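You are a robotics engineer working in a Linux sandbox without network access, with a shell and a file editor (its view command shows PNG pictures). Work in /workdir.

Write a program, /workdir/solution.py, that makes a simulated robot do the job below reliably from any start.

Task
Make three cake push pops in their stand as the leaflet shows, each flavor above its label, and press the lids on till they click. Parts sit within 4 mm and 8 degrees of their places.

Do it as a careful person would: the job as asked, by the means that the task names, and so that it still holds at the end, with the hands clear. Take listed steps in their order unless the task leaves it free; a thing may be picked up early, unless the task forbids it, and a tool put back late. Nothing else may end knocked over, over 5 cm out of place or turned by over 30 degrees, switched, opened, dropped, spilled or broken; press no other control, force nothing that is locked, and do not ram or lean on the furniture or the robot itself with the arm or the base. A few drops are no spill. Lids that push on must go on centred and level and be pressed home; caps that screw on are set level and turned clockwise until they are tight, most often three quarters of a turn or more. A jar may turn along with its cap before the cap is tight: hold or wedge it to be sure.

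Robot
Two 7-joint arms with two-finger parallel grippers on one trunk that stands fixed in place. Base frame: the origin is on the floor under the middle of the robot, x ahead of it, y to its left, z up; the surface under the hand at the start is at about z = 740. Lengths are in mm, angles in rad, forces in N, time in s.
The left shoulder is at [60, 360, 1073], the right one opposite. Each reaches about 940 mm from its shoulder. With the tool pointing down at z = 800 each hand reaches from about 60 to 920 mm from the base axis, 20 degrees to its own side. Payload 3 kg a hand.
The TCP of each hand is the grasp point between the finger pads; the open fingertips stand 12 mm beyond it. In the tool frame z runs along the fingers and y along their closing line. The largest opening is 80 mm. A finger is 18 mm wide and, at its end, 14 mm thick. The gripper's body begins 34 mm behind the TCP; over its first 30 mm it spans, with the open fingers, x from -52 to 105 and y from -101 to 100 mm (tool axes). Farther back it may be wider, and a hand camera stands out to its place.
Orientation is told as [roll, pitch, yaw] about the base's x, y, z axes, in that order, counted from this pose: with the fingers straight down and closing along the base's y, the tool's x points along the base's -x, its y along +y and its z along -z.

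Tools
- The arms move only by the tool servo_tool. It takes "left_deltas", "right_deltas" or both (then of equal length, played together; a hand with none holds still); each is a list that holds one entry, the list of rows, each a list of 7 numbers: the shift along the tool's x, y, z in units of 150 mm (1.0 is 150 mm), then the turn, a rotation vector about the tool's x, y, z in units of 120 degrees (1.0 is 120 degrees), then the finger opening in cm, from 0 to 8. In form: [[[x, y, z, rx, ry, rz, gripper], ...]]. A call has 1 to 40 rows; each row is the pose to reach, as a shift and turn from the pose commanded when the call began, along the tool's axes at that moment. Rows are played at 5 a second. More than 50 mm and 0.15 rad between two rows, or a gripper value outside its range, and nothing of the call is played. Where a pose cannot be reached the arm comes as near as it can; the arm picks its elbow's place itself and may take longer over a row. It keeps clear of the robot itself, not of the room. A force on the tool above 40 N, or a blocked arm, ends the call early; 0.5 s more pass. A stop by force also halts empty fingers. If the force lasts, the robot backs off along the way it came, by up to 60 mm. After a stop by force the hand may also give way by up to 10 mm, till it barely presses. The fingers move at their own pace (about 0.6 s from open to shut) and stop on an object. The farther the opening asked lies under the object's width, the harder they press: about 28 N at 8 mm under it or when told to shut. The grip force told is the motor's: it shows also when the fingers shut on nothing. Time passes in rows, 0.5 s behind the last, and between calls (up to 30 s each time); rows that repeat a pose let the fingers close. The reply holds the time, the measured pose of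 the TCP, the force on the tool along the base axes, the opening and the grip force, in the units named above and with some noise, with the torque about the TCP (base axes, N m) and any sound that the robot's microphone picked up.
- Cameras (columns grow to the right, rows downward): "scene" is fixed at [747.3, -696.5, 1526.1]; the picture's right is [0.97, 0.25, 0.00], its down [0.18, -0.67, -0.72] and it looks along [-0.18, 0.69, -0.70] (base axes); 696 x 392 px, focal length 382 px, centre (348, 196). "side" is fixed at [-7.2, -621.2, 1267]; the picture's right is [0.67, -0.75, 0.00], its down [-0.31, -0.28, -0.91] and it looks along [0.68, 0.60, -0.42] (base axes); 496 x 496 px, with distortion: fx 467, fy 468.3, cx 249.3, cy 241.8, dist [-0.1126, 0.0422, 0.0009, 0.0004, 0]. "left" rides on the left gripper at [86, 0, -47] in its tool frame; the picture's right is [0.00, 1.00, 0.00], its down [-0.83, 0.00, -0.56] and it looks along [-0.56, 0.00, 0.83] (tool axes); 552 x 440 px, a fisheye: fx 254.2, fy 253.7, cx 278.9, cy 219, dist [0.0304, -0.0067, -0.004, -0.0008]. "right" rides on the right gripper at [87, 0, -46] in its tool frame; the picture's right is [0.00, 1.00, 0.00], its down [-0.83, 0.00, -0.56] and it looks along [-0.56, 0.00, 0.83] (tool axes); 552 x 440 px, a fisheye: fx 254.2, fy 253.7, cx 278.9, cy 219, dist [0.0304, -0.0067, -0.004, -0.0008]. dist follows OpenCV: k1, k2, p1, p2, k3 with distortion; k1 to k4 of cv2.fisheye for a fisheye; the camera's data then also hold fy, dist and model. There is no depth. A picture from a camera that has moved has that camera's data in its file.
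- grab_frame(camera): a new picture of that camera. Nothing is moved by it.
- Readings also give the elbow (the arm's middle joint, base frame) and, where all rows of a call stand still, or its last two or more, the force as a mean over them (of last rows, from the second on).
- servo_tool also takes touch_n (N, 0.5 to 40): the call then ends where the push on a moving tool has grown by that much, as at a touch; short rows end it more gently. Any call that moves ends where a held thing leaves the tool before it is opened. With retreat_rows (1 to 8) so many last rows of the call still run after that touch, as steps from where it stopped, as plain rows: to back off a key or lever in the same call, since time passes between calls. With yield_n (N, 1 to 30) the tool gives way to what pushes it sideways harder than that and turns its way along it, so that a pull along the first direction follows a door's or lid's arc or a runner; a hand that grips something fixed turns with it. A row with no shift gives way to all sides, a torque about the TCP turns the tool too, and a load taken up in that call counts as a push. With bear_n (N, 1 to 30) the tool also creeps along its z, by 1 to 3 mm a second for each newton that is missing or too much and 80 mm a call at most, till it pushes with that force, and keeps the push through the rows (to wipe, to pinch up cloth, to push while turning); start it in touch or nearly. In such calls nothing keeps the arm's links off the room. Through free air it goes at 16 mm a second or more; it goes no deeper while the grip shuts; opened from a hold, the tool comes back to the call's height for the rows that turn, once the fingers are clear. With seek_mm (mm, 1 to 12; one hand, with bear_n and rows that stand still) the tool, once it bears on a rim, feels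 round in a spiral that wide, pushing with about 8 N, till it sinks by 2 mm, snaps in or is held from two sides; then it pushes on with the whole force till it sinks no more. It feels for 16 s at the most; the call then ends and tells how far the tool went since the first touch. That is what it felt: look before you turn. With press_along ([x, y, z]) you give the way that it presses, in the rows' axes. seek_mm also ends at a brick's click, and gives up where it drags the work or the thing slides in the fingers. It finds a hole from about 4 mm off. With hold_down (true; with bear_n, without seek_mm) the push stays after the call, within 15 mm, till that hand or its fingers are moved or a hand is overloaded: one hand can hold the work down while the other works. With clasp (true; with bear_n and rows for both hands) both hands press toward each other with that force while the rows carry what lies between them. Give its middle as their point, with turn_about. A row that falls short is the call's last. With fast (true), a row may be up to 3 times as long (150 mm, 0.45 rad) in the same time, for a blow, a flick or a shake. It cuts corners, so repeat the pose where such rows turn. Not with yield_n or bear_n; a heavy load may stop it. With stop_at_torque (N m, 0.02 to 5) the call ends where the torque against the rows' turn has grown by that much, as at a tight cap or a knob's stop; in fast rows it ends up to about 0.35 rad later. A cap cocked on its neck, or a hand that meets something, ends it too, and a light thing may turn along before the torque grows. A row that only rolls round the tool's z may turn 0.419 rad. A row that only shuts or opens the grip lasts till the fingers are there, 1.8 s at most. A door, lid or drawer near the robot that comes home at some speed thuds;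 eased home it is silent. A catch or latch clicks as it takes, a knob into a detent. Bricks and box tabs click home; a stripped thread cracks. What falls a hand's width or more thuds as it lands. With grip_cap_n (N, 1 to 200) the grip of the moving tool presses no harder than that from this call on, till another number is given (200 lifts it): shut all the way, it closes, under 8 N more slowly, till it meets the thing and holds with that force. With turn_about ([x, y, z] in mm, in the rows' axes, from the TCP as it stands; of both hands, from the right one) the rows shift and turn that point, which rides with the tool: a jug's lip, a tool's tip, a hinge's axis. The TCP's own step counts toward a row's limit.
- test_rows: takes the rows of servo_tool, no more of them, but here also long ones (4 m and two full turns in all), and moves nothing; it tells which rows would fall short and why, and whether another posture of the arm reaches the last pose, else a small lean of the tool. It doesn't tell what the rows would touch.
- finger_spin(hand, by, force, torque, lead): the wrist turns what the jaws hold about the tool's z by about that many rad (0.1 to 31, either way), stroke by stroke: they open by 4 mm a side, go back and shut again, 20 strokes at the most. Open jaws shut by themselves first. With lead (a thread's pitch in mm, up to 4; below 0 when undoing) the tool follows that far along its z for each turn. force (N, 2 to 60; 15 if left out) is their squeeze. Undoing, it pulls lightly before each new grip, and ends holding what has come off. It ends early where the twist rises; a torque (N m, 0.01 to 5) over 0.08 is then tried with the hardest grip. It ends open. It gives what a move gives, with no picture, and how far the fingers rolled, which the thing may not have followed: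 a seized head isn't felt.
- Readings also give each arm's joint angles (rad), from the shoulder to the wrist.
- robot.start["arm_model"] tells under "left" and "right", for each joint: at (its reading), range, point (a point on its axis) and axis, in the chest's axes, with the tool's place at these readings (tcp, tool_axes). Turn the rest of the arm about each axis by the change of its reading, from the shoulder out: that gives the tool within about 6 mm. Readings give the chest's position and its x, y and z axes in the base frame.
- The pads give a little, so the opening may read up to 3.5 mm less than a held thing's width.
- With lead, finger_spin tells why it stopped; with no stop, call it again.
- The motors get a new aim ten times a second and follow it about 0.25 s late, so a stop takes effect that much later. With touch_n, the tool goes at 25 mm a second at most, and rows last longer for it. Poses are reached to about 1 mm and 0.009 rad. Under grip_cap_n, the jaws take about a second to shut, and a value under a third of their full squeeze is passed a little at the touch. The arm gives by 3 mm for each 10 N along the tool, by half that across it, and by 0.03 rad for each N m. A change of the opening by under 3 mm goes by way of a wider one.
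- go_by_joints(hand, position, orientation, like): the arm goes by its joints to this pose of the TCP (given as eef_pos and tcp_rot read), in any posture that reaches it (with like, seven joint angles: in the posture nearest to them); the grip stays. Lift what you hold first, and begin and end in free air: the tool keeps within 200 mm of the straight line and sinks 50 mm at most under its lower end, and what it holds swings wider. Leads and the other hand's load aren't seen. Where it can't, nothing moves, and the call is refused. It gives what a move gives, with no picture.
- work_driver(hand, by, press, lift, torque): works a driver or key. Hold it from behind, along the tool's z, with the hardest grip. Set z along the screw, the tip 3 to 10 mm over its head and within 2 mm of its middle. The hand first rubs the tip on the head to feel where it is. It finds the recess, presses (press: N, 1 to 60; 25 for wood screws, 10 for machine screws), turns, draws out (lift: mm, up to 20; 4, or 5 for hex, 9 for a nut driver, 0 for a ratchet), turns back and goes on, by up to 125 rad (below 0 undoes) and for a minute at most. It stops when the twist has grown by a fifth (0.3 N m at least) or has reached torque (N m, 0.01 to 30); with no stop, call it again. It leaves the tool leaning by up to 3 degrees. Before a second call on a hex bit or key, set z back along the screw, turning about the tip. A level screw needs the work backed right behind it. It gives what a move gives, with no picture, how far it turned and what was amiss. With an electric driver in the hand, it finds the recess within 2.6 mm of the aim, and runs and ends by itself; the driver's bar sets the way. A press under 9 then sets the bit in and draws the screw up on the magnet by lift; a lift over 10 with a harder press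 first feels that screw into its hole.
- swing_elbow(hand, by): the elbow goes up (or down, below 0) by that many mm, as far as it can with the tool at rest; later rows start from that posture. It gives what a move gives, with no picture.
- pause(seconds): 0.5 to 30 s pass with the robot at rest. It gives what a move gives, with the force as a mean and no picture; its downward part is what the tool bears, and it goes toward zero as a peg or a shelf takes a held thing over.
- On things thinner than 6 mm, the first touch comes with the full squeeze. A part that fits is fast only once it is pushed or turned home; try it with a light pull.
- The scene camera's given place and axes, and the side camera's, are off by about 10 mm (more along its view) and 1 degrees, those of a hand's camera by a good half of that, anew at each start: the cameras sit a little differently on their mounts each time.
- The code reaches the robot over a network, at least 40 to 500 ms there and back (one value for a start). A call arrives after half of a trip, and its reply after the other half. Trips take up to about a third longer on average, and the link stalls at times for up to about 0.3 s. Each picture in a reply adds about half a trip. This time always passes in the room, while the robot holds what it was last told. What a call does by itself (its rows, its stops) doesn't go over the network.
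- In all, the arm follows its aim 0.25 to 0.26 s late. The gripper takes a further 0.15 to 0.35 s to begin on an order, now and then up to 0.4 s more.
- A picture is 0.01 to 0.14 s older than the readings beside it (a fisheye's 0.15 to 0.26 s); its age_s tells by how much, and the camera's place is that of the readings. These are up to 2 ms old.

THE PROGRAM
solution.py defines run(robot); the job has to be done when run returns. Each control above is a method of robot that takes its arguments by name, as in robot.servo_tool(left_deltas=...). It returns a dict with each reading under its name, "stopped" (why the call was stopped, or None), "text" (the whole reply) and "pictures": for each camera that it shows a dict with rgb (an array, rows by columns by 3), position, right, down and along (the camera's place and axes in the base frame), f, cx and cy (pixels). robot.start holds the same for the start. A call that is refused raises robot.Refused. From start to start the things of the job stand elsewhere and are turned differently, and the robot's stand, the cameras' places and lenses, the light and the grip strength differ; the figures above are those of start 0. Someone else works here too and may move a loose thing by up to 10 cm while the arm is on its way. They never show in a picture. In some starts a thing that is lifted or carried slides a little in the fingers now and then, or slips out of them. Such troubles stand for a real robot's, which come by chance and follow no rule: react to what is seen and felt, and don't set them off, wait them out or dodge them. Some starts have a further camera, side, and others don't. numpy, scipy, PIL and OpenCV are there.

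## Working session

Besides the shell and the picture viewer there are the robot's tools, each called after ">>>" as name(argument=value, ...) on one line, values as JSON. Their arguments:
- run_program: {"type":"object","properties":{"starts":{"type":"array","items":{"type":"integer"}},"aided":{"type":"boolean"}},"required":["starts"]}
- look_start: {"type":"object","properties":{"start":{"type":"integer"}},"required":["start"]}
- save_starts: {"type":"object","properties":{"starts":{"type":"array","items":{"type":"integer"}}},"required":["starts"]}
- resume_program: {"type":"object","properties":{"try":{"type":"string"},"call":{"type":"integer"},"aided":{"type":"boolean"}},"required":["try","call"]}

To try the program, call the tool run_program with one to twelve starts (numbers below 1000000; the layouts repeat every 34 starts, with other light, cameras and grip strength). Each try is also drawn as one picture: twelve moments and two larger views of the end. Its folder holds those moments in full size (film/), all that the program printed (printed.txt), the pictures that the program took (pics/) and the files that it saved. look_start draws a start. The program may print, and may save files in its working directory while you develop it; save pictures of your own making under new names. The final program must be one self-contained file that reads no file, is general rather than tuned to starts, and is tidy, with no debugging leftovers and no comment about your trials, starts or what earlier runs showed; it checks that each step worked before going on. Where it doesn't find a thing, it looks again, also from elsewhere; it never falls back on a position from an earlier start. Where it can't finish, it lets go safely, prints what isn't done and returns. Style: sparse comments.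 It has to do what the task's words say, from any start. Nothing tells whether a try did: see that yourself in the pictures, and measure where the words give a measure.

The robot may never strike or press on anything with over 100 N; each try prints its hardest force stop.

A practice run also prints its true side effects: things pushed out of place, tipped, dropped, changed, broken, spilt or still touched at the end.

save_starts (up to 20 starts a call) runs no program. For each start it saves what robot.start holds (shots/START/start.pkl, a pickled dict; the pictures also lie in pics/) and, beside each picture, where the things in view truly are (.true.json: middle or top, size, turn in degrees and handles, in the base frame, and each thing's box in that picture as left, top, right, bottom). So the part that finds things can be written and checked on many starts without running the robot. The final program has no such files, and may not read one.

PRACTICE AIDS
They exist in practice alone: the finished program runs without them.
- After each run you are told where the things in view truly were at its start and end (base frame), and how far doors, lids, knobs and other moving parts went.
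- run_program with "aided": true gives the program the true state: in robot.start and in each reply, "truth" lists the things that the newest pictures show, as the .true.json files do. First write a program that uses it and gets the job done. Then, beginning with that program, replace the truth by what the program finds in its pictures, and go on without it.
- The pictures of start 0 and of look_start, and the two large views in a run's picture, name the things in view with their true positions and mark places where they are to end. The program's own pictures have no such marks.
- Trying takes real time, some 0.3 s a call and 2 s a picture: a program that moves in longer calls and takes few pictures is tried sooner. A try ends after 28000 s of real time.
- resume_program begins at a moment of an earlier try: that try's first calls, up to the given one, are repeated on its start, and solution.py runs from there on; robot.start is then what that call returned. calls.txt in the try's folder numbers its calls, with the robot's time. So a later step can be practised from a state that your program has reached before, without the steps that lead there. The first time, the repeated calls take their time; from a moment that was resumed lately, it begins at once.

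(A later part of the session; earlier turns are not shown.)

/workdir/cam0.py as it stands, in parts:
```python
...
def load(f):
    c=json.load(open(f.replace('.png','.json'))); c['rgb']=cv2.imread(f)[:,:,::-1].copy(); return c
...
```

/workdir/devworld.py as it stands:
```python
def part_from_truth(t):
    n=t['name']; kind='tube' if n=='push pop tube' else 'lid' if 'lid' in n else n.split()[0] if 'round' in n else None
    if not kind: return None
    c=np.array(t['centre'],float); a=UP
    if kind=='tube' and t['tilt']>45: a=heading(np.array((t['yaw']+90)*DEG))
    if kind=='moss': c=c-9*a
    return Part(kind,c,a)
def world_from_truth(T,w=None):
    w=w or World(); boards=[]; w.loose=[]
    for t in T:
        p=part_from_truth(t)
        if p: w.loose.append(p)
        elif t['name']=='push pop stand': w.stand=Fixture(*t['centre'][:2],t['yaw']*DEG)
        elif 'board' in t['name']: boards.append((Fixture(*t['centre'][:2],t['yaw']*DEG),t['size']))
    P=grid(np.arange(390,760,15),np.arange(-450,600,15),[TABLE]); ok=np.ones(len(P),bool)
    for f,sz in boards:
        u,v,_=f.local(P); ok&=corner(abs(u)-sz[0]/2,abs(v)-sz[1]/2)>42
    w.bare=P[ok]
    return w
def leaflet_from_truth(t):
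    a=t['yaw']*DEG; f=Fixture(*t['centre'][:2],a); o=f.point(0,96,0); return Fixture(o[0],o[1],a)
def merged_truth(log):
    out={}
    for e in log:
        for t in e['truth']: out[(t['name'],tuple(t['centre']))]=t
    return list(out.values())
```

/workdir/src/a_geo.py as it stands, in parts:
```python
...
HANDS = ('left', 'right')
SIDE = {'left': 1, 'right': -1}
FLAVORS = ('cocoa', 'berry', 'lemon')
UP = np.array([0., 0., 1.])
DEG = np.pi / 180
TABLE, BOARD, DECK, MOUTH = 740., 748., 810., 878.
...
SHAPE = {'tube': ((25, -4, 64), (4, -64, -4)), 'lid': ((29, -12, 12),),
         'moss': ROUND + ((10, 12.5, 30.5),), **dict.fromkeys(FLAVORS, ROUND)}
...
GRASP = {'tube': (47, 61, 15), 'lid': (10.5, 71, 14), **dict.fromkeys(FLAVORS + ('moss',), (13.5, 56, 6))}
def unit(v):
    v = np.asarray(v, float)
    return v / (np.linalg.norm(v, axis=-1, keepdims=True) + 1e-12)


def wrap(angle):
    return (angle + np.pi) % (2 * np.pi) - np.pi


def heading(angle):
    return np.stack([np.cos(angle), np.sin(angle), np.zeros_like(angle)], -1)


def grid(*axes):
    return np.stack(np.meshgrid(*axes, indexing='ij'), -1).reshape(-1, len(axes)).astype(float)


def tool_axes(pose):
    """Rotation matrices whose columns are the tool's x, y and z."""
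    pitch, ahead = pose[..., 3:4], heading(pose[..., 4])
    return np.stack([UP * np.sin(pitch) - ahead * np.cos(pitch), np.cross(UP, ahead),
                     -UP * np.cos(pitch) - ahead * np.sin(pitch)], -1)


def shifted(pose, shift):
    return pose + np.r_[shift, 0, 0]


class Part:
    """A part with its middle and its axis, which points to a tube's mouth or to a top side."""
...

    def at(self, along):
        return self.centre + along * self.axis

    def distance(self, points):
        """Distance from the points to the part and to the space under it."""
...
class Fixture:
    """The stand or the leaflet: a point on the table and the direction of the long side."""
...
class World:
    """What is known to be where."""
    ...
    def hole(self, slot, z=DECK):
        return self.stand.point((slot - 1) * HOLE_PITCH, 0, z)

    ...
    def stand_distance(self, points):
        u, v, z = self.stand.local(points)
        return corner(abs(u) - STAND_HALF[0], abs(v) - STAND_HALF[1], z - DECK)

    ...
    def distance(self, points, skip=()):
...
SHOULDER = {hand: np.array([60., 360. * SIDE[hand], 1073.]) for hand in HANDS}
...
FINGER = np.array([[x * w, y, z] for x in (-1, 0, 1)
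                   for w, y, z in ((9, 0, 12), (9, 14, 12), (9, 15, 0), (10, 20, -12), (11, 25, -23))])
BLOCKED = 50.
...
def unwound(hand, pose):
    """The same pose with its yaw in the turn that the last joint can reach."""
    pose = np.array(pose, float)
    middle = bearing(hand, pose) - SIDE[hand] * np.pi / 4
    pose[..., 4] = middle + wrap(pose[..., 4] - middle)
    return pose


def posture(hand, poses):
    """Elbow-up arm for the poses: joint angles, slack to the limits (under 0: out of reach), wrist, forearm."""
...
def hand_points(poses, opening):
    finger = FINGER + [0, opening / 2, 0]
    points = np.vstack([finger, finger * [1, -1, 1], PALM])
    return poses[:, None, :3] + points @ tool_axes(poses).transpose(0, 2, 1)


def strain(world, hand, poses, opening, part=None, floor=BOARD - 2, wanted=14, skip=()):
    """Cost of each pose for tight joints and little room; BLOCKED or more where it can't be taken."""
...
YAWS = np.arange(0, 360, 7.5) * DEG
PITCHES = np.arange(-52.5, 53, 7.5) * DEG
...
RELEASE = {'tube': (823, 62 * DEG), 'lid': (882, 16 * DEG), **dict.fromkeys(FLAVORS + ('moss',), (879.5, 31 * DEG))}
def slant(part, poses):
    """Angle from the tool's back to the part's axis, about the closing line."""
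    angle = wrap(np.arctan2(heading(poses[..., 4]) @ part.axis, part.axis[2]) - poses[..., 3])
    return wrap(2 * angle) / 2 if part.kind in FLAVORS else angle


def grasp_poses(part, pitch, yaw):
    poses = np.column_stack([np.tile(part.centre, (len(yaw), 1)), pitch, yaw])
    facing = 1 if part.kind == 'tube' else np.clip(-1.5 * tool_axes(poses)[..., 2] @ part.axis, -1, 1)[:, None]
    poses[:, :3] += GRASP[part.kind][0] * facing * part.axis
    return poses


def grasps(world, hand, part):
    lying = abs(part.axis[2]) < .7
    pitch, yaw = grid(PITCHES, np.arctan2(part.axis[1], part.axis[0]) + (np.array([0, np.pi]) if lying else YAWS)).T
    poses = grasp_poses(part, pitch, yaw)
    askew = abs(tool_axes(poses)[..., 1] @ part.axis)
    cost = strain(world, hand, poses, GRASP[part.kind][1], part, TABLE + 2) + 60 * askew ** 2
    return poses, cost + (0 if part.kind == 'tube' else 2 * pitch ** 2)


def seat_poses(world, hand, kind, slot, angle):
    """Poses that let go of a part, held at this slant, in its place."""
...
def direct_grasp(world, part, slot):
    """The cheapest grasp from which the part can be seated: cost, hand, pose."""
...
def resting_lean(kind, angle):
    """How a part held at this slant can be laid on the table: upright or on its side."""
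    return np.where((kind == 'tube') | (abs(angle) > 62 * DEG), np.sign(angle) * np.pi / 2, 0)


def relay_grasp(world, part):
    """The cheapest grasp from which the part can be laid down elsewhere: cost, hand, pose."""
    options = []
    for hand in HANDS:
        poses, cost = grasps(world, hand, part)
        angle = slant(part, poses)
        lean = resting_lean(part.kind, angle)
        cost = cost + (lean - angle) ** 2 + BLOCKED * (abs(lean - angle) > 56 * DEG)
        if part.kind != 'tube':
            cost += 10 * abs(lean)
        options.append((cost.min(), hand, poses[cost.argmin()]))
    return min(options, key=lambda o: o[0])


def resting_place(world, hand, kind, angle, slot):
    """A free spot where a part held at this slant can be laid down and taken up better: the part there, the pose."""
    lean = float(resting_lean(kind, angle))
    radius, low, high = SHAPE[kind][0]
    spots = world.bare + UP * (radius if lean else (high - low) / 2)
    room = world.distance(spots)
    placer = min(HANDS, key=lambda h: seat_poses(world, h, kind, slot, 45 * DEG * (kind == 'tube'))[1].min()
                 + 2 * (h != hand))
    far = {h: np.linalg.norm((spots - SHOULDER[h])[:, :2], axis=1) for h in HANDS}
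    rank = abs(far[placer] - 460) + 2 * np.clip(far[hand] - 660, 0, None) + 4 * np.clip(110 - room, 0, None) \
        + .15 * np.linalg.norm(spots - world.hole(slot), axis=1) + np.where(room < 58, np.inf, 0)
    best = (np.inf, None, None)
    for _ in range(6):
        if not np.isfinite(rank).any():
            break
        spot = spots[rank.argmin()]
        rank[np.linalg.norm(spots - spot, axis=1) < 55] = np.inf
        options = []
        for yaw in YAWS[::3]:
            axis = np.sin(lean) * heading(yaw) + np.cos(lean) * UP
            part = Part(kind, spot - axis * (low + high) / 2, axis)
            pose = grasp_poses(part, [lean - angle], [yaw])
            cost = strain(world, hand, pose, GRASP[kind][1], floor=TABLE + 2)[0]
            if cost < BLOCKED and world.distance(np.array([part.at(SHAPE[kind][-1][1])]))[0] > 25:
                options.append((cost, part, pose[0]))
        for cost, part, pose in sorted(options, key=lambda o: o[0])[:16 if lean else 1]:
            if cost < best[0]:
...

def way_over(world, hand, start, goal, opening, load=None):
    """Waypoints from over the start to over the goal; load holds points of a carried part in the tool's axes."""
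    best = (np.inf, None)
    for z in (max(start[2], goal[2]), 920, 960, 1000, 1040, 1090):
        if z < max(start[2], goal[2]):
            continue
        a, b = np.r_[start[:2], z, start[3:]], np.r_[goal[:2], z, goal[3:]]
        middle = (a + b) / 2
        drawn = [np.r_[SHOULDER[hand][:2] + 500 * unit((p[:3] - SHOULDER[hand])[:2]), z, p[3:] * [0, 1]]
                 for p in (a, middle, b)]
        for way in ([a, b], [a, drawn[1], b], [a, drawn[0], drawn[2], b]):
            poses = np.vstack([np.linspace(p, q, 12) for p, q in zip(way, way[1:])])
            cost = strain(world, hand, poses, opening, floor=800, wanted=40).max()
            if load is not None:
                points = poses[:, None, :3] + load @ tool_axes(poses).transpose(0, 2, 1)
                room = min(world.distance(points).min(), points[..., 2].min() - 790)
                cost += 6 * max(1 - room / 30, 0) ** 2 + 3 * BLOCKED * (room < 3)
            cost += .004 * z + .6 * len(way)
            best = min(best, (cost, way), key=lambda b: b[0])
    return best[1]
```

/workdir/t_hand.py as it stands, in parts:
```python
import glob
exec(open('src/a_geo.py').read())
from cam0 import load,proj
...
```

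```bash
cd /workdir && python3 - <<'EOF'
s=open('src/a_geo.py').read()
s=s.replace('''def grasps(world, hand, part):
    lying = abs(part.axis[2]) < .7
    pitch, yaw = grid(PITCHES, np.arctan2(part.axis[1], part.axis[0]) + (np.array([0, np.pi]) if lying else YAWS)).T
    poses = grasp_poses(part, pitch, yaw)
''','''def grasps(world, hand, part, ahead=0, higher=0):
    pitch, yaw = grid(PITCHES, part.azimuth + (np.array([0, np.pi]) if part.lying else YAWS)).T
    poses = grasp_poses(part, pitch, yaw)
    poses[:, :3] += ahead * heading(yaw) + higher * UP
''')
s=s.replace('''    def at(self, along):
''','''    @property
    def lying(self):
        return abs(self.axis[2]) < .7

    @property
    def azimuth(self):
        return np.arctan2(self.axis[1], self.axis[0])

    def placed(self, position, axes):
        """From a tool's axes to the room."""
        return Part(self.kind, position + axes @ self.centre, axes @ self.axis)

    def held(self, position, axes):
        """From the room to a tool's axes."""
        return Part(self.kind, (self.centre - position) @ axes, self.axis @ axes)

    def at(self, along):
''')
i=s.index('def relay_grasp'); j=s.index('def way_over')
s=s[:i]+'''def relay_grasp(world, part):
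    """The cheapest grasp from which the part can be laid down elsewhere: cost, hand, pose."""
    best = (np.inf, None, None)
    nudges = ((0, 0), (0, 6), (-24, 0), (24, 0), (-24, 6), (24, 6)) if part.kind == 'tube' else ((0, 0), (5, 0), (-5, 0))
    for nudge in nudges:
        extra = 2 * np.count_nonzero(nudge)
        for hand in HANDS if best[0] > extra + 1 else ():
            poses, cost = grasps(world, hand, part, *nudge)
            angle = slant(part, poses)
            lean = resting_lean(part.kind, angle)
            cost += extra + (lean - angle) ** 2 + BLOCKED * (abs(lean - angle) > 56 * DEG)
            if part.kind == 'tube':
                cost += BLOCKED * (nudge[0] * heading(poses[:, 4]) @ part.axis > 0)
            else:
                cost += 10 * abs(lean)
            best = min(best, (cost.min(), hand, poses[cost.argmin()]), key=lambda b: b[0])
    return best


def held_slant(load):
    return np.arctan2(-load.axis[0], -load.axis[2])


def pose_for(load, centre, lean, yaw):
    """The pose that brings a held part's middle there, its axis leaning so far toward the yaw."""
    pose = np.r_[centre, wrap(lean - held_slant(load)), yaw]
    return shifted(pose, -tool_axes(pose) @ load.centre)


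def resting_place(world, hand, load, slot):
    """A free spot where the held part can be laid down and taken up better: the part there, the pose."""
    kind, lean = load.kind, float(resting_lean(load.kind, held_slant(load)))
    radius, low, high = SHAPE[kind][0]
    spots = world.bare + UP * (radius if lean else (high - low) / 2)
    room = world.distance(spots)
    placer = min(HANDS, key=lambda h: seat_poses(world, h, kind, slot, 45 * DEG * (kind == 'tube'))[1].min()
                 + 2 * (h != hand))
    far = {h: np.linalg.norm((spots - SHOULDER[h])[:, :2], axis=1) for h in HANDS}
    rank = abs(far[placer] - 460) + 2 * np.clip(far[hand] - 660, 0, None) + 4 * np.clip(110 - room, 0, None) \\
        + 2 * np.clip(140 - world.stand_distance(spots), 0, None) \\
        + .15 * np.linalg.norm(spots - world.hole(slot), axis=1) + np.where(room < 55, np.inf, 0)
    best = (np.inf, None, None)
    for _ in range(6):
        if best[0] < 3 or not np.isfinite(rank).any():
            break
        spot = spots[rank.argmin()]
        rank[np.linalg.norm(spots - spot, axis=1) < 55] = np.inf
        options = []
        for yaw in YAWS[::3]:
            axis = np.sin(lean) * heading(yaw) + np.cos(lean) * UP
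            part = Part(kind, spot - axis * (low + high) / 2, axis)
            pose = pose_for(load, part.centre, lean, yaw)
            cost = strain(world, hand, pose[None], GRASP[kind][1], floor=TABLE + 1)[0]
            if cost < BLOCKED and world.distance(part.at(SHAPE[kind][-1][1])[None])[0] > 25:
                options.append((cost, part, pose))
        for cost, part, pose in sorted(options, key=lambda o: o[0])[:16 if lean else 1]:
            if cost < best[0]:
                onward = direct_grasp(world, part, slot)[0]
                cost += onward if onward < BLOCKED else BLOCKED + relay_grasp(world, part)[0]
                best = min(best, (cost, part, pose), key=lambda b: b[0])
    return best[1:]


'''+s[j:]
open('src/a_geo.py','w').write(s)
EOF
cat > src/c_arms.py <<'EOF'


# ---------------------------------------------------------------- moving

class Trouble(Exception):
    """A step didn't work."""


class Slipped(Trouble):
    """The held part has left the fingers."""


class Arms:
    def __init__(self, robot):
        self.robot, self.read = robot, dict(robot.start)
        self.opening = dict.fromkeys(HANDS, 80.)
        self.aim, self.goal = {}, {}
        for hand in HANDS:
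            self.sync(hand)

    def frame(self, hand):
        """Measured position and axes of the tool."""
        turn = Rotation.from_euler('xyz', self.read[hand + '_tcp_rot']).as_matrix()
        return np.array(self.read[hand + '_eef_pos'], float), turn * [-1, 1, -1]

    def width(self, hand):
        return self.read[hand + '_gripper_width']

    def sync(self, hand):
        position, axes = self.aim[hand] = self.frame(hand)
        yaw = np.arctan2(-axes[0, 1], axes[1, 1])
        pose = np.r_[position, np.arctan2(axes[2, 0], -axes[2, 2]), yaw]
        if hand in self.goal:
            pose[4] = self.goal[hand][4] + wrap(yaw - self.goal[hand][4])
        self.goal[hand] = pose

    def miss(self, hand):
        """How far the tool is from where it was sent: shift, angle."""
        (position, axes), (aim, aim_axes) = self.frame(hand), self.aim[hand]
        return aim - position, Rotation.from_matrix(axes.T @ aim_axes).magnitude()

    def play(self, hand, poses, **options):
        position, axes = self.aim[hand]
        turns = Rotation.from_matrix(axes.T @ tool_axes(poses)).as_rotvec()
        rows = np.column_stack([(poses[:, :3] - position) @ axes / 150, turns / (120 * DEG),
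                                np.full(len(poses), self.opening[hand] / 10)])
        reply = self.robot.servo_tool(**{hand + '_deltas': [rows.tolist()]}, **options)
        self.read.update(reply)
        self.goal[hand], self.aim[hand] = poses[-1], (poses[-1, :3], tool_axes(poses[-1]))
        if reply['stopped']:
            self.sync(hand)
        return reply['stopped']

    def go(self, hand, *way, opening=None, step=40, rest=2, **options):
        """Straight, eased moves through the waypoints; returns why it was stopped, if it was."""
        if opening is not None:
            self.opening[hand] = opening
        start, calls = self.goal[hand], [[]]
        for end in way:
            size = max(np.linalg.norm((end - start)[:3]) / step, np.linalg.norm((end - start)[3:]) / .125)
            pieces = int(np.ceil(size / 30 - 1e-6))
            for a, b in zip(*(np.linspace(start, end, pieces + 1)[s] for s in (slice(-1), slice(1, None)))):
                count = int(np.ceil(size / pieces)) + (2 if size > .4 else 0)
                speed = np.minimum(np.minimum(np.arange(count), np.arange(count)[::-1]) + 1, 3) ** .7
                speed = np.r_[speed[:count // 2], speed.max(), speed[count // 2:]] if count > 2 else speed
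                if len(calls[-1]) + len(speed) + rest > 40:
                    calls.append([])
                calls[-1] += list(a + np.outer(np.cumsum(speed) / speed.sum(), b - a))
            start = end
        calls[-1] += [start] * rest
        for poses in calls:
            stopped = self.play(hand, np.array(poses), **options)
            if stopped:
                return stopped
        return None

    def shift(self, hand, shift, **options):
        return self.go(hand, shifted(self.goal[hand], shift), **options)

    def by_joints(self, hand, pose):
        """Brings the arm to the pose in its elbow-up posture."""
        joints = posture(hand, pose[None])[0][0]
        try:
            self.read.update(self.robot.go_by_joints(hand=hand, position=pose[:3].tolist(), like=joints.tolist(),
                                                     orientation=[0., float(pose[3]), float(wrap(pose[4]))]))
        except self.robot.Refused:
            return
        self.goal[hand] = pose
        self.sync(hand)
EOF
cat > src/d_job.py <<'EOF'


# ---------------------------------------------------------------- the job

PARKED = (380, 480, 1080, 0, 20)
SURVEY = ((600, 450, 1020, 15, 0), (640, 230, 1040, 0, 50), (700, 150, 1000, 15, -20),
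          (560, 250, 980, -10, -80), (620, -30, 1040, 10, -40), (480, 100, 1000, 15, 20))
HOVER = {'tube': 884, 'lid': 906, **dict.fromkeys(FLAVORS + ('moss',), 912)}


def mirrored(hand, pose):
    return np.array(pose) * [1, SIDE[hand], 1, DEG, SIDE[hand] * DEG]


def outline(part):
    """Points on the rims of a part's cylinders."""
    u = unit(np.cross(part.axis, [0, 1, .01]))
    ring = np.array([u, -u, np.cross(part.axis, u), -np.cross(part.axis, u)])
    return np.vstack([part.at(z) + radius * ring for radius, *ends in SHAPE[part.kind] for z in ends])


class Job:
    def __init__(self, robot):
        self.arms, self.world = Arms(robot), World()
        self.eyes = Eyes(robot, self.arms, self.world)
        self.active = None
        self.load = None

    # Getting about

    def move(self, hand, *way, **options):
        """A move that may end at a touch; True if it did."""
        stopped = self.arms.go(hand, *way, **options)
        if self.load and abs(self.arms.width(hand) - 2 * SHAPE[self.load.kind][0][0]) > 7:
            raise Slipped('a %s slipped out of the fingers' % self.load.kind)
        return bool(stopped)

    def travel(self, hand, goal, opening=None):
        arms = self.arms
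        if self.active not in (None, hand):
            self.park(self.active)
        self.active = hand
        goal = unwound(hand, goal)
        for attempt in range(3):
            width = arms.width(hand) if self.load else max(arms.width(hand), opening or 0)
            way = way_over(self.world, hand, arms.goal[hand], goal, width, self.load and outline(self.load))
            if not self.move(hand, *way, opening=opening):
                shift, angle = arms.miss(hand)
                joints = np.array(arms.read[hand + '_joint angles'])
                if np.linalg.norm(shift) > 8 or angle > .05 or abs(joints - posture(hand, way[-1][None])[0]).max() > 1.3:
                    arms.sync(hand)
                    arms.by_joints(hand, way[-1])
                if not self.move(hand, goal, rest=3):
                    return
            self.move(hand, shifted(arms.goal[hand], UP * 40))
        raise Trouble('the way was blocked')

    def park(self, hand):
        self.active = hand
        self.travel(hand, mirrored(hand, PARKED))
        self.active = None

    def survey(self):
        arms, views = self.arms, []
        arms.go('left', mirrored('left', PARKED))
        for hand in ('right', 'left'):
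            for pose in SURVEY:
                arms.go(hand, mirrored(hand, pose), rest=3)
                views.append(self.eyes.look(hand, 'survey'))
            if hand == 'right':
                arms.go(hand, mirrored(hand, PARKED))
        self.active = 'left'
        self.eyes.survey(views)

    # Taking up and laying down

    def take(self, hand, part, pose):
        """Grasps the part, after two closer looks; False if it isn't where it was."""
        arms, world = self.arms, self.world
        _, opening, squeeze = GRASP[part.kind]
        self.travel(hand, shifted(unwound(hand, pose), UP * 105), opening)
        pose, views = shifted(arms.goal[hand], -UP * 105), []
        for height in (105, 46):
            if views and self.move(hand, shifted(pose, UP * height), step=25, rest=3):
                return False
            views.append(self.eyes.look(hand, 'pick'))
            before = Part(part.kind, part.centre, part.axis)
            if not self.eyes.find_again(part, views):
                return False
            if np.linalg.norm(part.centre - before.centre) > 15 or abs(part.axis @ before.axis) < np.cos(12 * DEG):
                return False
            along = (pose[:3] - before.centre) @ before.axis
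            pose = shifted(pose, part.at(along * np.sign(part.axis @ before.axis)) - before.at(along))
            if part.lying:
                pose[4] += wrap(2 * (part.azimuth - before.azimuth)) / 2
            if strain(world, hand, pose[None], opening, part, TABLE + 1)[0] > 3 * BLOCKED:
                return False
        aim = shifted(pose, np.clip(arms.miss(hand)[0], -3, 3))
        self.move(hand, shifted(aim, UP * 40), aim, step=12, touch_n=4)
        if arms.frame(hand)[0][2] > pose[2] + 5:
            self.move(hand, shifted(pose, UP * 60))
            return False
        self.move(hand, opening=0, rest=11, grip_cap_n=squeeze)
        if not -6 < arms.width(hand) - 2 * SHAPE[part.kind][0][0] < 3:
            self.let_go(hand, opening)
            return False
        world.loose.remove(part)
        self.load = part.held(*arms.frame(hand))
        self.load.centre[1] = self.load.axis[1] = 0
        self.load.axis = unit(self.load.axis) * (-1 if part.kind in FLAVORS and self.load.axis[2] > 0 else 1)
        self.eyes.look(hand, 'grasped')
        self.move(hand, shifted(arms.goal[hand], UP * 60), step=20)
        self.eyes.look(hand, 'lifted')
        return True

    def let_go(self, hand, opening, back=0):
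        self.load = None
        self.move(hand, opening=opening, rest=6)
        pose = self.arms.goal[hand]
        pose = shifted(pose, -back * tool_axes(pose)[:, 2])
        self.move(hand, pose, shifted(pose, UP * 65), step=20, rest=3)

    def lay_down(self, hand, slot):
        part, pose = resting_place(self.world, hand, self.load, slot)
        if part is None:
            raise Trouble('no free spot to lay a part down')
        self.travel(hand, shifted(pose, UP * 40))
        self.load = self.eyes.in_hand(self.eyes.look(hand, 'relay'), self.load)
        lean = float(resting_lean(part.kind, held_slant(self.load)))
        pose = pose_for(self.load, part.centre, lean, self.arms.goal[hand][4])
        self.move(hand, shifted(pose, UP * 20), rest=0)
        self.move(hand, shifted(pose, -UP * 2), step=5, touch_n=2)
        self.world.loose.append(part)
        self.let_go(hand, GRASP[part.kind][1])

    # Seating

    def line_up(self, hand, slot):
        """Brings the held part upright over its place; returns it as last seen."""
        arms, kind = self.arms, self.load.kind
        for _ in range(5):
            view = self.eyes.look(hand, 'align')
            self.load = self.eyes.in_hand(view, self.load)
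            target = self.eyes.target(view, slot, self.load)
            part = self.load.placed(*arms.frame(hand))
            low = SHAPE[kind][-1 if kind == 'tube' else 0][1]
            error = target + UP * (HOVER[kind] + low - target[2]) - part.at(low)
            pose = arms.goal[hand].copy()
            lean = np.arcsin(part.axis @ heading(pose[4]))
            pivot = (part.at(low) - pose[:3]) @ tool_axes(pose)
            pose[3] -= lean if abs(lean) > 1.5 * DEG else 0
            pose[:3] = part.at(low) + error - tool_axes(pose) @ pivot
            self.move(hand, pose, step=10, rest=3)
            if np.linalg.norm(error[:2]) < 1.2 and abs(error[2]) < 4 and abs(lean) < 3 * DEG:
                break

    def seat(self, hand, slot):
        arms, world, kind = self.arms, self.world, self.load.kind
        poses, cost = seat_poses(world, hand, kind, slot, np.clip(held_slant(self.load), *RELEASE[kind][1] * np.array([-1, 1])))
        yaw = poses[np.argmin(cost + .15 * abs(unwound(hand, poses)[:, 4] - arms.goal[hand][4])), 4]
        self.travel(hand, pose_for(self.load, world.hole(slot, HOVER[kind] + 4), 0, yaw))
        for attempt in range(5):
            self.line_up(hand, slot)
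            hover = arms.goal[hand]
            drop = HOVER[kind] - RELEASE[kind][0]
            if kind not in ('tube', 'lid'):
                drop = min(drop, hand_points(hover[None], 40)[0, :2 * len(FINGER), 2].min() - MOUTH - 2)
            self.move(hand, shifted(hover, -UP * drop), step=5, touch_n=5 if kind == 'lid' else 3)
            short = arms.frame(hand)[0][2] - (hover[2] - drop)
            note('short', kind, short)
            if short < {'tube': 25, 'lid': 7}.get(kind, 5):
                break
            self.eyes.look(hand, 'stuck')
            self.move(hand, hover, step=15)
        else:
            raise Trouble('a %s does not go into its place' % kind)
        self.eyes.look(hand, 'down')
        self.let_go(hand, 2 * SHAPE[kind][0][0] + 11, 25 if kind == 'tube' else 0)
        world.filled[slot].append(kind)
        self.eyes.look(hand, 'placed')
        if kind == 'lid':
            self.press(hand, slot)

    def press(self, hand, slot):
        arms = self.arms
        pose = np.r_[self.world.hole(slot, 925), 0, arms.goal[hand][4]]
        self.move(hand, shifted(pose, UP * 15), opening=0, rest=8)
        for force in (8, 6, 6, 6, 6):
            self.move(hand, shifted(pose, -UP * 32), step=5, touch_n=force)
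            note('press', arms.frame(hand)[0][2], arms.read[hand + '_force'], 'heard' in arms.read['text'])
        self.move(hand, shifted(pose, UP * 50), rest=3)
        self.eyes.look(hand, 'pressed')

    def fill(self, slot, kind):
        world, relays = self.world, 0
        for _ in range(12):
            parts = [p for p in world.loose if p.kind == kind]
            if not parts:
                self.search(kind)
                continue
            (cost, hand, pose), part = min(((direct_grasp(world, p, slot), p) for p in parts), key=lambda o: o[0][0])
            direct = cost < (10 if relays < 1 else BLOCKED)
            if not direct:
                (cost, hand, pose), part = min(((relay_grasp(world, p), p) for p in parts), key=lambda o: o[0][0])
            note('plan', kind, slot, direct, cost, hand, pose)
            if cost > 3 * BLOCKED:
                raise Trouble('a %s is out of reach' % kind)
            try:
                if not self.take(hand, part, pose):
                    note('not taken')
                    continue
                if direct:
                    return self.seat(hand, slot)
                self.lay_down(hand, slot)
                relays += 1
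            except Slipped:
                note('slipped')
                self.load = None
                self.eyes.look(hand, 'slipped')
                self.move(hand, shifted(self.arms.goal[hand], UP * 30), opening=80)
                self.search(kind)
        raise Trouble('no %s could be seated' % kind)

    def search(self, kind):
        views = []
        for hand in ('right', 'left'):
            for pose in SURVEY[:5:2]:
                self.travel(hand, mirrored(hand, pose), 80)
                views.append(self.eyes.look(hand, 'search'))
        self.eyes.search(views)

    def clear_the_way(self):
        """Moves the parts that the standing tubes would shut in."""
        world = self.world
        for part in sorted(world.loose, key=lambda p: world.stand_distance(p.centre[None])[0]):
            if world.stand_distance(part.centre[None])[0] > 130:
                break
            for _ in range(3):
                now, hand, pose = relay_grasp(world, part)
                world.filled = [['tube'] for _ in range(3)]
                later = relay_grasp(world, part)[0]
                world.filled = [[], [], []]
                if later < max(8, now + 3) or now > BLOCKED or part not in world.loose:
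                    break
                note('clear', part.kind, now, later)
                try:
                    if self.take(hand, part, pose):
                        self.lay_down(hand, 1)
                        break
                except Slipped:
                    self.load = None
                    self.search(part.kind)

    def make(self):
        world = self.world
        self.survey()
        self.clear_the_way()
        order = sorted(range(3), key=lambda slot: -np.linalg.norm(world.hole(slot) - SHOULDER['left']))
        for kinds in (['tube'] * 3, world.labels, ['moss'] * 3, ['lid'] * 3):
            for slot in order:
                self.fill(slot, kinds[slot])


def run(robot):
    job = Job(robot)
    try:
        job.make()
    except Trouble as trouble:
        print('Not done:', trouble)
    if job.active:
        job.park(job.active)
EOF
cat > dev_log.py <<'EOF'


import pickle, traceback
LOG = []
def note(*a): LOG.append(dict(type='note', what=a))
class Spy:
    def __init__(s, r): s.r, s.start, s.Refused = r, r.start, r.Refused; s.n = 0
    def __getattr__(s, name):
        def call(**kw):
            r = getattr(s.r, name)(**kw); s.n += 1
            e = dict(type=name, n=s.n, opts={k: v for k, v in kw.items() if 'deltas' not in k}, truth=r.get('truth'),
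                     reply={k: v for k, v in r.items() if k not in ('pictures', 'truth')})
            e['hand'] = kw.get('hand') or kw.get('camera') or ('left' if 'left_deltas' in kw else 'right')
            if name == 'grab_frame':
                p = dict(r['pictures'][kw['camera']]); p['png'] = cv2.imencode('.png', p.pop('rgb'))[1]; e['pic'] = p
            LOG.append(e); return r
        return call
real_run = run
def run(robot):
    try: real_run(Spy(robot))
    except Exception: print(traceback.format_exc()[-900:])
    finally: pickle.dump(LOG, open('log.pkl', 'wb'))
EOF
cat > dev_aided.py <<'EOF'


class Eyes:
    def __init__(s, robot, arms, world): s.robot, s.arms, s.world = robot, arms, world
    def look(s, hand, tag):
        r = s.robot.grab_frame(camera=hand); LOG[-1].update(tag=tag, frame=s.arms.frame(hand), width=s.arms.width(hand))
        return dict(truth=r['truth'], hand=hand)
    def survey(s, views):
        T = merged_truth(views); world_from_truth(T, s.world); L = [t for t in T if 'leaflet' in t['name']]
        s.world.leaflet = leaflet_from_truth(L[0]) if L else Fixture(820, s.world.stand.origin[1], -np.pi / 2)
    def search(s, views):
        s.world.loose = [p for p in map(part_from_truth, merged_truth(views)) if p and p.centre[2] < 800]
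    def near(s, view, part):
        ps = [(p, t) for p, t in ((part_from_truth(t), t) for t in view['truth']) if p and p.kind == part.kind]
        return min(ps, key=lambda p: np.linalg.norm(p[0].centre - part.centre), default=(None, None))
    def find_again(s, part, views):
        p, t = s.near(views[-1], part)
        if p is None or np.linalg.norm(p.centre - part.centre) > 130: s.world.loose.remove(part); return False
        if np.linalg.norm(p.centre - part.centre) > 10: note('moved', part.kind, part.centre, t)
        if part.kind != 'tube' or abs(p.axis @ part.axis) > .97 or np.linalg.norm(p.centre - part.centre) > 10: part.axis = p.axis
        part.centre = p.centre
        return True
    def in_hand(s, view, load):
        f = s.arms.frame(view['hand']); part = load.placed(*f); p, t = s.near(view, part)
        if p is None: return load
        note('in hand', load.kind, (p.centre - part.centre).round(1), t['tilt'], round(np.arccos(part.axis[2]) / DEG))
        if np.linalg.norm(p.centre - part.centre) > 1.5: part.centre = p.centre
        return part.held(*f)
    def target(s, view, slot, load):
        for t in view['truth']:
            if t['name'] == 'push pop stand' and np.linalg.norm(t['centre'][:2] - s.world.stand.origin[:2]) > 1.5:
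                note('stand moved', t); s.world.stand = Fixture(*t['centre'][:2], t['yaw'] * DEG)
        if load.kind != 'tube':
            p, t = s.near(view, Part('tube', s.world.hole(slot, 814)))
            if p is not None: return p.centre
        return s.world.hole(slot)
EOF
cat > mk_aided.sh <<'EOF'
cat src/a_geo.py src/c_arms.py src/d_job.py devworld.py dev_aided.py dev_log.py > solution.py
EOF
cat > showlog.py <<'EOF'
import pickle,sys,numpy as np
np.set_printoptions(precision=1,suppress=True,linewidth=200)
def f(x):
    if isinstance(x,(float,np.floating)): return '%.1f'%x
    if isinstance(x,dict): return str({k:x[k] for k in ('centre','yaw','tilt') if k in x})
    return str(x)
only=sys.argv[2].split(',') if len(sys.argv)>2 else None
for e in pickle.load(open(sys.argv[1]+'/log.pkl','rb')):
    if e['type']=='note':
        if not only or e['what'][0] in only: print('  ',' '.join(f(x) for x in e['what']))
    elif e['type']=='go_by_joints': print(e['n'],'by joints')
    elif e['type']=='servo_tool' and (not only or 'stop' in only):
        r=e['reply']; h=[l for l in r['text'].split('\n') if 'heard' in l]
        if r['stopped'] or h: print(e['n'],e['hand'],r[e['hand']+'_eef_pos'],(r['stopped'] or '')[:110],h)
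EOF
sh mk_aided.sh; python3 -c "exec(open('solution.py').read())"
```

```text
(no output)
```

>>> run_program(starts=[0,2], aided=true)

```text
start 0: the program ran to its end; ended at 920 s after 399 calls; force stops 0; side effects: none; picture: runs/010_start0/film.png
truly, at the start (base frame, mm): push pop stand middle [583.0, 126.0, 775.0], turned -13.0 degrees; push pop tube middle [621.0, 335.0, 773.0], turned -64.0 degrees; push pop tube middle [585.0, 409.0, 773.0], turned -64.0 degrees; push pop tube middle [547.0, 486.0, 773.0], turned -64.0 degrees; cocoa sponge round middle [496.0, -75.0, 752.0], turned 77.0 degrees; berry sponge round middle [687.0, -2.0, 752.0], turned -84.0 degrees; lemon sponge round middle [480.0, -154.0, 752.0], turned -150.0 degrees; moss sponge round middle [851.0, -208.0, 761.0], turned 16.0 degrees; moss sponge round middle [945.0, -268.0, 761.0], turned -108.0 degrees; moss sponge round middle [680.0, -88.0, 769.0], turned 32.0 degrees; push pop lid middle [595.0, -346.0, 752.0], turned -133.0 degrees; push pop lid middle [588.0, 0.0, 752.0], turned -45.0 degrees; push pop lid middle [669.0, -242.0, 760.0], turned 128.0 degrees; marble tube board middle [589.0, 413.0, 748.0], turned -64.0 degrees; marble sponge board middle [668.0, -180.0, 744.0], turned -90.0 degrees
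truly, at the end (base frame, mm): push pop stand middle [583.0, 126.0, 775.0], turned -13.0 degrees; push pop tube middle [501.0, 146.0, 814.0], turned 179.0 degrees; push pop tube middle [583.0, 126.0, 814.0], turned -175.0 degrees; push pop tube middle [666.0, 107.0, 814.0], turned 165.0 degrees; cocoa sponge round middle [501.0, 145.0, 826.0], turned 80.0 degrees; berry sponge round middle [582.0, 126.0, 826.0], turned -84.0 degrees; lemon sponge round middle [666.0, 108.0, 826.0], turned -148.0 degrees; moss sponge round middle [583.0, 126.0, 860.0], turned 10.0 degrees; moss sponge round middle [501.0, 145.0, 860.0], turned 67.0 degrees; moss sponge round middle [666.0, 109.0, 860.0], turned -30.0 degrees; push pop lid middle [501.0, 146.0, 882.0], turned -127.0 degrees; push pop lid middle [666.0, 107.0, 882.0], turned 15.0 degrees; push pop lid middle [583.0, 126.0, 882.0], turned 128.0 degrees; marble tube board middle [589.0, 413.0, 748.0], turned -64.0 degrees

start 2: the program ran to its end; ended at 681 s after 343 calls; force stops 0; side effects: none; picture: runs/010_start2/film.png
truly, at the start (base frame, mm): push pop stand middle [676.0, 29.0, 775.0], turned -88.0 degrees; push pop tube middle [628.0, 245.0, 773.0], turned -106.0 degrees; push pop tube middle [650.0, 324.0, 773.0], turned -106.0 degrees; push pop tube middle [674.0, 407.0, 773.0], turned -106.0 degrees; cocoa sponge round middle [400.0, -143.0, 752.0], turned 69.0 degrees; berry sponge round middle [788.0, 33.0, 752.0], turned -80.0 degrees; lemon sponge round middle [687.0, -194.0, 760.0], turned -88.0 degrees; moss sponge round middle [650.0, -343.0, 769.0], turned -97.0 degrees; moss sponge round middle [464.0, -304.0, 761.0], turned -83.0 degrees; moss sponge round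 middle [580.0, -162.0, 769.0], turned -26.0 degrees; push pop lid middle [773.0, -165.0, 760.0], turned 134.0 degrees; push pop lid middle [578.0, -13.0, 752.0], turned -97.0 degrees; push pop lid middle [781.0, -311.0, 760.0], turned -56.0 degrees; marble tube board middle [657.0, 324.0, 748.0], turned -106.0 degrees; marble sponge board middle [668.0, -230.0, 744.0], turned -90.0 degrees; push pop leaflet middle [927.0, 50.0, 873.0], turned -90.0 degrees
truly, at the end (base frame, mm): push pop stand middle [676.0, 29.0, 775.0], turned -88.0 degrees; push pop tube middle [674.0, 113.0, 814.0], turned -165.0 degrees; push pop tube middle [678.0, -55.0, 814.0], turned -174.0 degrees; push pop tube middle [676.0, 29.0, 814.0], turned 131.0 degrees; cocoa sponge round middle [673.0, 112.0, 826.0], turned 71.0 degrees; berry sponge round middle [677.0, 30.0, 826.0], turned 58.0 degrees; lemon sponge round middle [679.0, -56.0, 826.0], turned -85.0 degrees; moss sponge round middle [673.0, 114.0, 860.0], turned -147.0 degrees; moss sponge round middle [678.0, 30.0, 860.0], turned -82.0 degrees; moss sponge round middle [679.0, -56.0, 860.0], turned -24.0 degrees; push pop lid middle [678.0, -55.0, 882.0], turned 135.0 degrees; push pop lid middle [674.0, 113.0, 882.0], turned -71.0 degrees; push pop lid middle [676.0, 29.0, 882.0], turned -92.0 degrees
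```

```bash
cd /workdir; python3 showlog.py runs/010_start0 | cut -c1-190 | grep -v "in hand" | head -90; python3 showlog.py runs/010_start0 "in hand" | tr '\n' ';' | sed 's/in hand//g;s/  */ /g'
```

```text
   plan tube 2 True 1.0 left [589.2 506.6 773.    0.9   0.5]
   short tube -0.3
   plan tube 1 True 1.8 left [627.2 429.6 773.    0.8   0.5]
   short tube 0.3
   plan tube 0 True 0.0 left [663.2 355.6 773.    0.8   0.5]
   short tube 0.6
   plan lemon 2 True 0.1 left [ 480.  -154.   765.5    0.1    4.8]
   short lemon 0.0
   plan berry 1 True 0.0 right [687.   -2.  765.5   0.    2.2]
   short berry 0.2
   plan cocoa 0 True 0.3 left [496.  -75.  765.5   0.1   5.5]
   short cocoa -0.3
   plan moss 2 True 0.0 left [680.  -88.  773.5   0.    0. ]
165 left [670.2, 66.3, 931.3] stopped in row 14 (left hand): the held thing left the tool; the commanded pose is now the measured one ['heard: thud']
   slipped
   plan moss 2 True 0.0 right [681.   -4.  761.5   0.    2.1]
   short moss 3.0
   plan moss 1 True 0.6 right [ 851.  -208.   765.5   -0.1    0.4]
   short moss 2.6
   plan moss 0 False 5.8 right [ 940.  -268.7  765.5    0.7    3.3]
   plan moss 0 True 0.6 left [420.  -75.  766.    0.1   5.4]
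   moved moss [417. -74. 752.] {'centre': [399.0, -132.0, 761.0], 'yaw': 65.0, 'tilt': 0}
   not taken
   plan moss 0 True 0.4 left [ 399.  -132.   765.5    0.1    5.4]
   short moss -1.3
   plan lid 2 True 0.2 right [588.    0.  762.5   0.1   0.9]
292 right [592.4, 6.7, 962.2] stopped in row 10 (right hand): the held thing left the tool; the commanded pose is now the measured one ['heard: thud']
   slipped
   plan lid 2 True 0.2 right [591.   -1.  762.5   0.1   0.9]
   short lid 0.8
337 right [666.2, 105.6, 906.0] stopped in row 11 (right hand): the force on the tool changed by as much as was asked; the commanded pose now  ['heard: snap']
   press 906.0 [-0.2, 0.3, 1.1] True
338 right [666.1, 106.1, 906.0] stopped in row 4 (right hand): the force on the tool changed by as much as was asked; the commanded pose now l []
   press 906.0 [0.6, 0.6, 0.9] False
339 right [665.9, 105.8, 906.0] stopped in row 4 (right hand): the force on the tool changed by as much as was asked; the commanded pose now l []
   press 906.0 [-0.4, -0.1, 0.8] False
340 right [665.9, 105.9, 906.0] stopped in row 4 (right hand): the force on the tool changed by as much as was asked; the commanded pose now l []
   press 906.0 [-0.9, 0.1, 0.3] False
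341 right [666.0, 106.0, 906.0] stopped in row 4 (right hand): the force on the tool changed by as much as was asked; the commanded pose now l []
   press 906.0 [0.1, 0.0, 0.8] False
   plan lid 1 True 0.3 right [ 669.  -242.   770.5    0.1    0.1]
   short lid 0.8
364 right [583.2, 124.7, 906.0] stopped in row 11 (right hand): the force on the tool changed by as much as was asked; the commanded pose now  ['heard: snap']
   press 906.0 [0.3, 0.1, 1.1] True
365 right [583.2, 125.4, 905.9] stopped in row 3 (right hand): the force on the tool changed by as much as was asked; the commanded pose now l []
   press 905.9 [0.4, -0.6, -0.1] False
366 right [583.2, 125.2, 905.9] stopped in row 3 (right hand): the force on the tool changed by as much as was asked; the commanded pose now l []
   press 905.9 [0.2, -0.9, 0.4] False
367 right [583.0, 125.2, 905.9] stopped in row 4 (right hand): the force on the tool changed by as much as was asked; the commanded pose now l []
   press 905.9 [0.5, 0.4, 0.3] False
368 right [582.9, 125.2, 905.9] stopped in row 4 (right hand): the force on the tool changed by as much as was asked; the commanded pose now l []
   press 905.9 [0.6, -1.3, 0.6] False
   plan lid 0 True 0.9 right [ 595.  -346.   762.5    0.1    0. ]
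385 right [501.4, 145.4, 892.7]  ['heard: snap']
   short lid -0.2
391 right [501.1, 144.8, 906.2] stopped in row 11 (right hand): the force on the tool changed by as much as was asked; the commanded pose now  []
   press 906.2 [-0.2, -0.3, 0.8] False
392 right [500.3, 145.5, 906.2] stopped in row 3 (right hand): the force on the tool changed by as much as was asked; the commanded pose now l []
   press 906.2 [0.6, 0.8, 0.2] False
393 right [500.2, 145.2, 906.0] stopped in row 3 (right hand): the force on the tool changed by as much as was asked; the commanded pose now l []
   press 906.0 [-0.3, -0.7, 0.1] False
394 right [500.3, 145.4, 906.0] stopped in row 4 (right hand): the force on the tool changed by as much as was asked; the commanded pose now l []
   press 906.0 [0.8, -0.3, 0.7] False
395 right [500.1, 145.4, 906.0] stopped in row 4 (right hand): the force on the tool changed by as much as was asked; the commanded pose now l []
   press 906.0 [0.0, 0.1, 0.9] False
 tube [ 0. -1.7 -0. ] 0 0; tube [ 0.3 -0.1 -0.6] 0 0; tube [ 0.2 -0.1 -0. ] 1 0; tube [0.1 0.1 0.2] 1 0; tube [-0.5 0.3 0.1] 0 0; lemon [-0.1 0.7 0.7] 0 0; lemon [0.3 1.2 0.9] 0 0; berry [-0.2 0.4 0.4] 0 0; berry [-0.1 -0.1 -0.3] 0 0; cocoa [-0.7 -0.3 0.7] 0 0; cocoa [-0.8 -0. 0.7] 0 0; moss [ 2.1 2.7 -1.3] 130 1; moss [-0.3 -0.2 0.6] 130 1; moss [0.6 0.1 0.5] 0 0; moss [0. 0.5 1. ] 0 0; moss [-0.4 0.1 0.9] 0 0; moss [ 0.5 -0.3 1.2] 0 0; moss [-0.1 0.1 0.6] 0 0; lid [0.2 0.2 0.1] 0 0; lid [ 0.1 -0.4 0.2] 0 0; lid [0.1 0.3 0.1] 0 0;
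```

```bash
cd /workdir && python3 showlog.py runs/010_start2 "slipped,moved,clear,not taken,stand moved,short" | tr '\n' ';' | sed 's/  */ /g'; sed -i 's/for force in (8, 6, 6, 6, 6):/for force in (10,):/' src/d_job.py && sh mk_aided.sh
```

```text
 short tube 0.2; short tube 0.3; short tube -0.5; short lemon -3.4; short berry -4.8; short cocoa 0.1; short moss -0.3; short moss -0.3; short moss -6.0; short lid -3.8; short lid 0.9;313 by joints; short lid 0.4;
```

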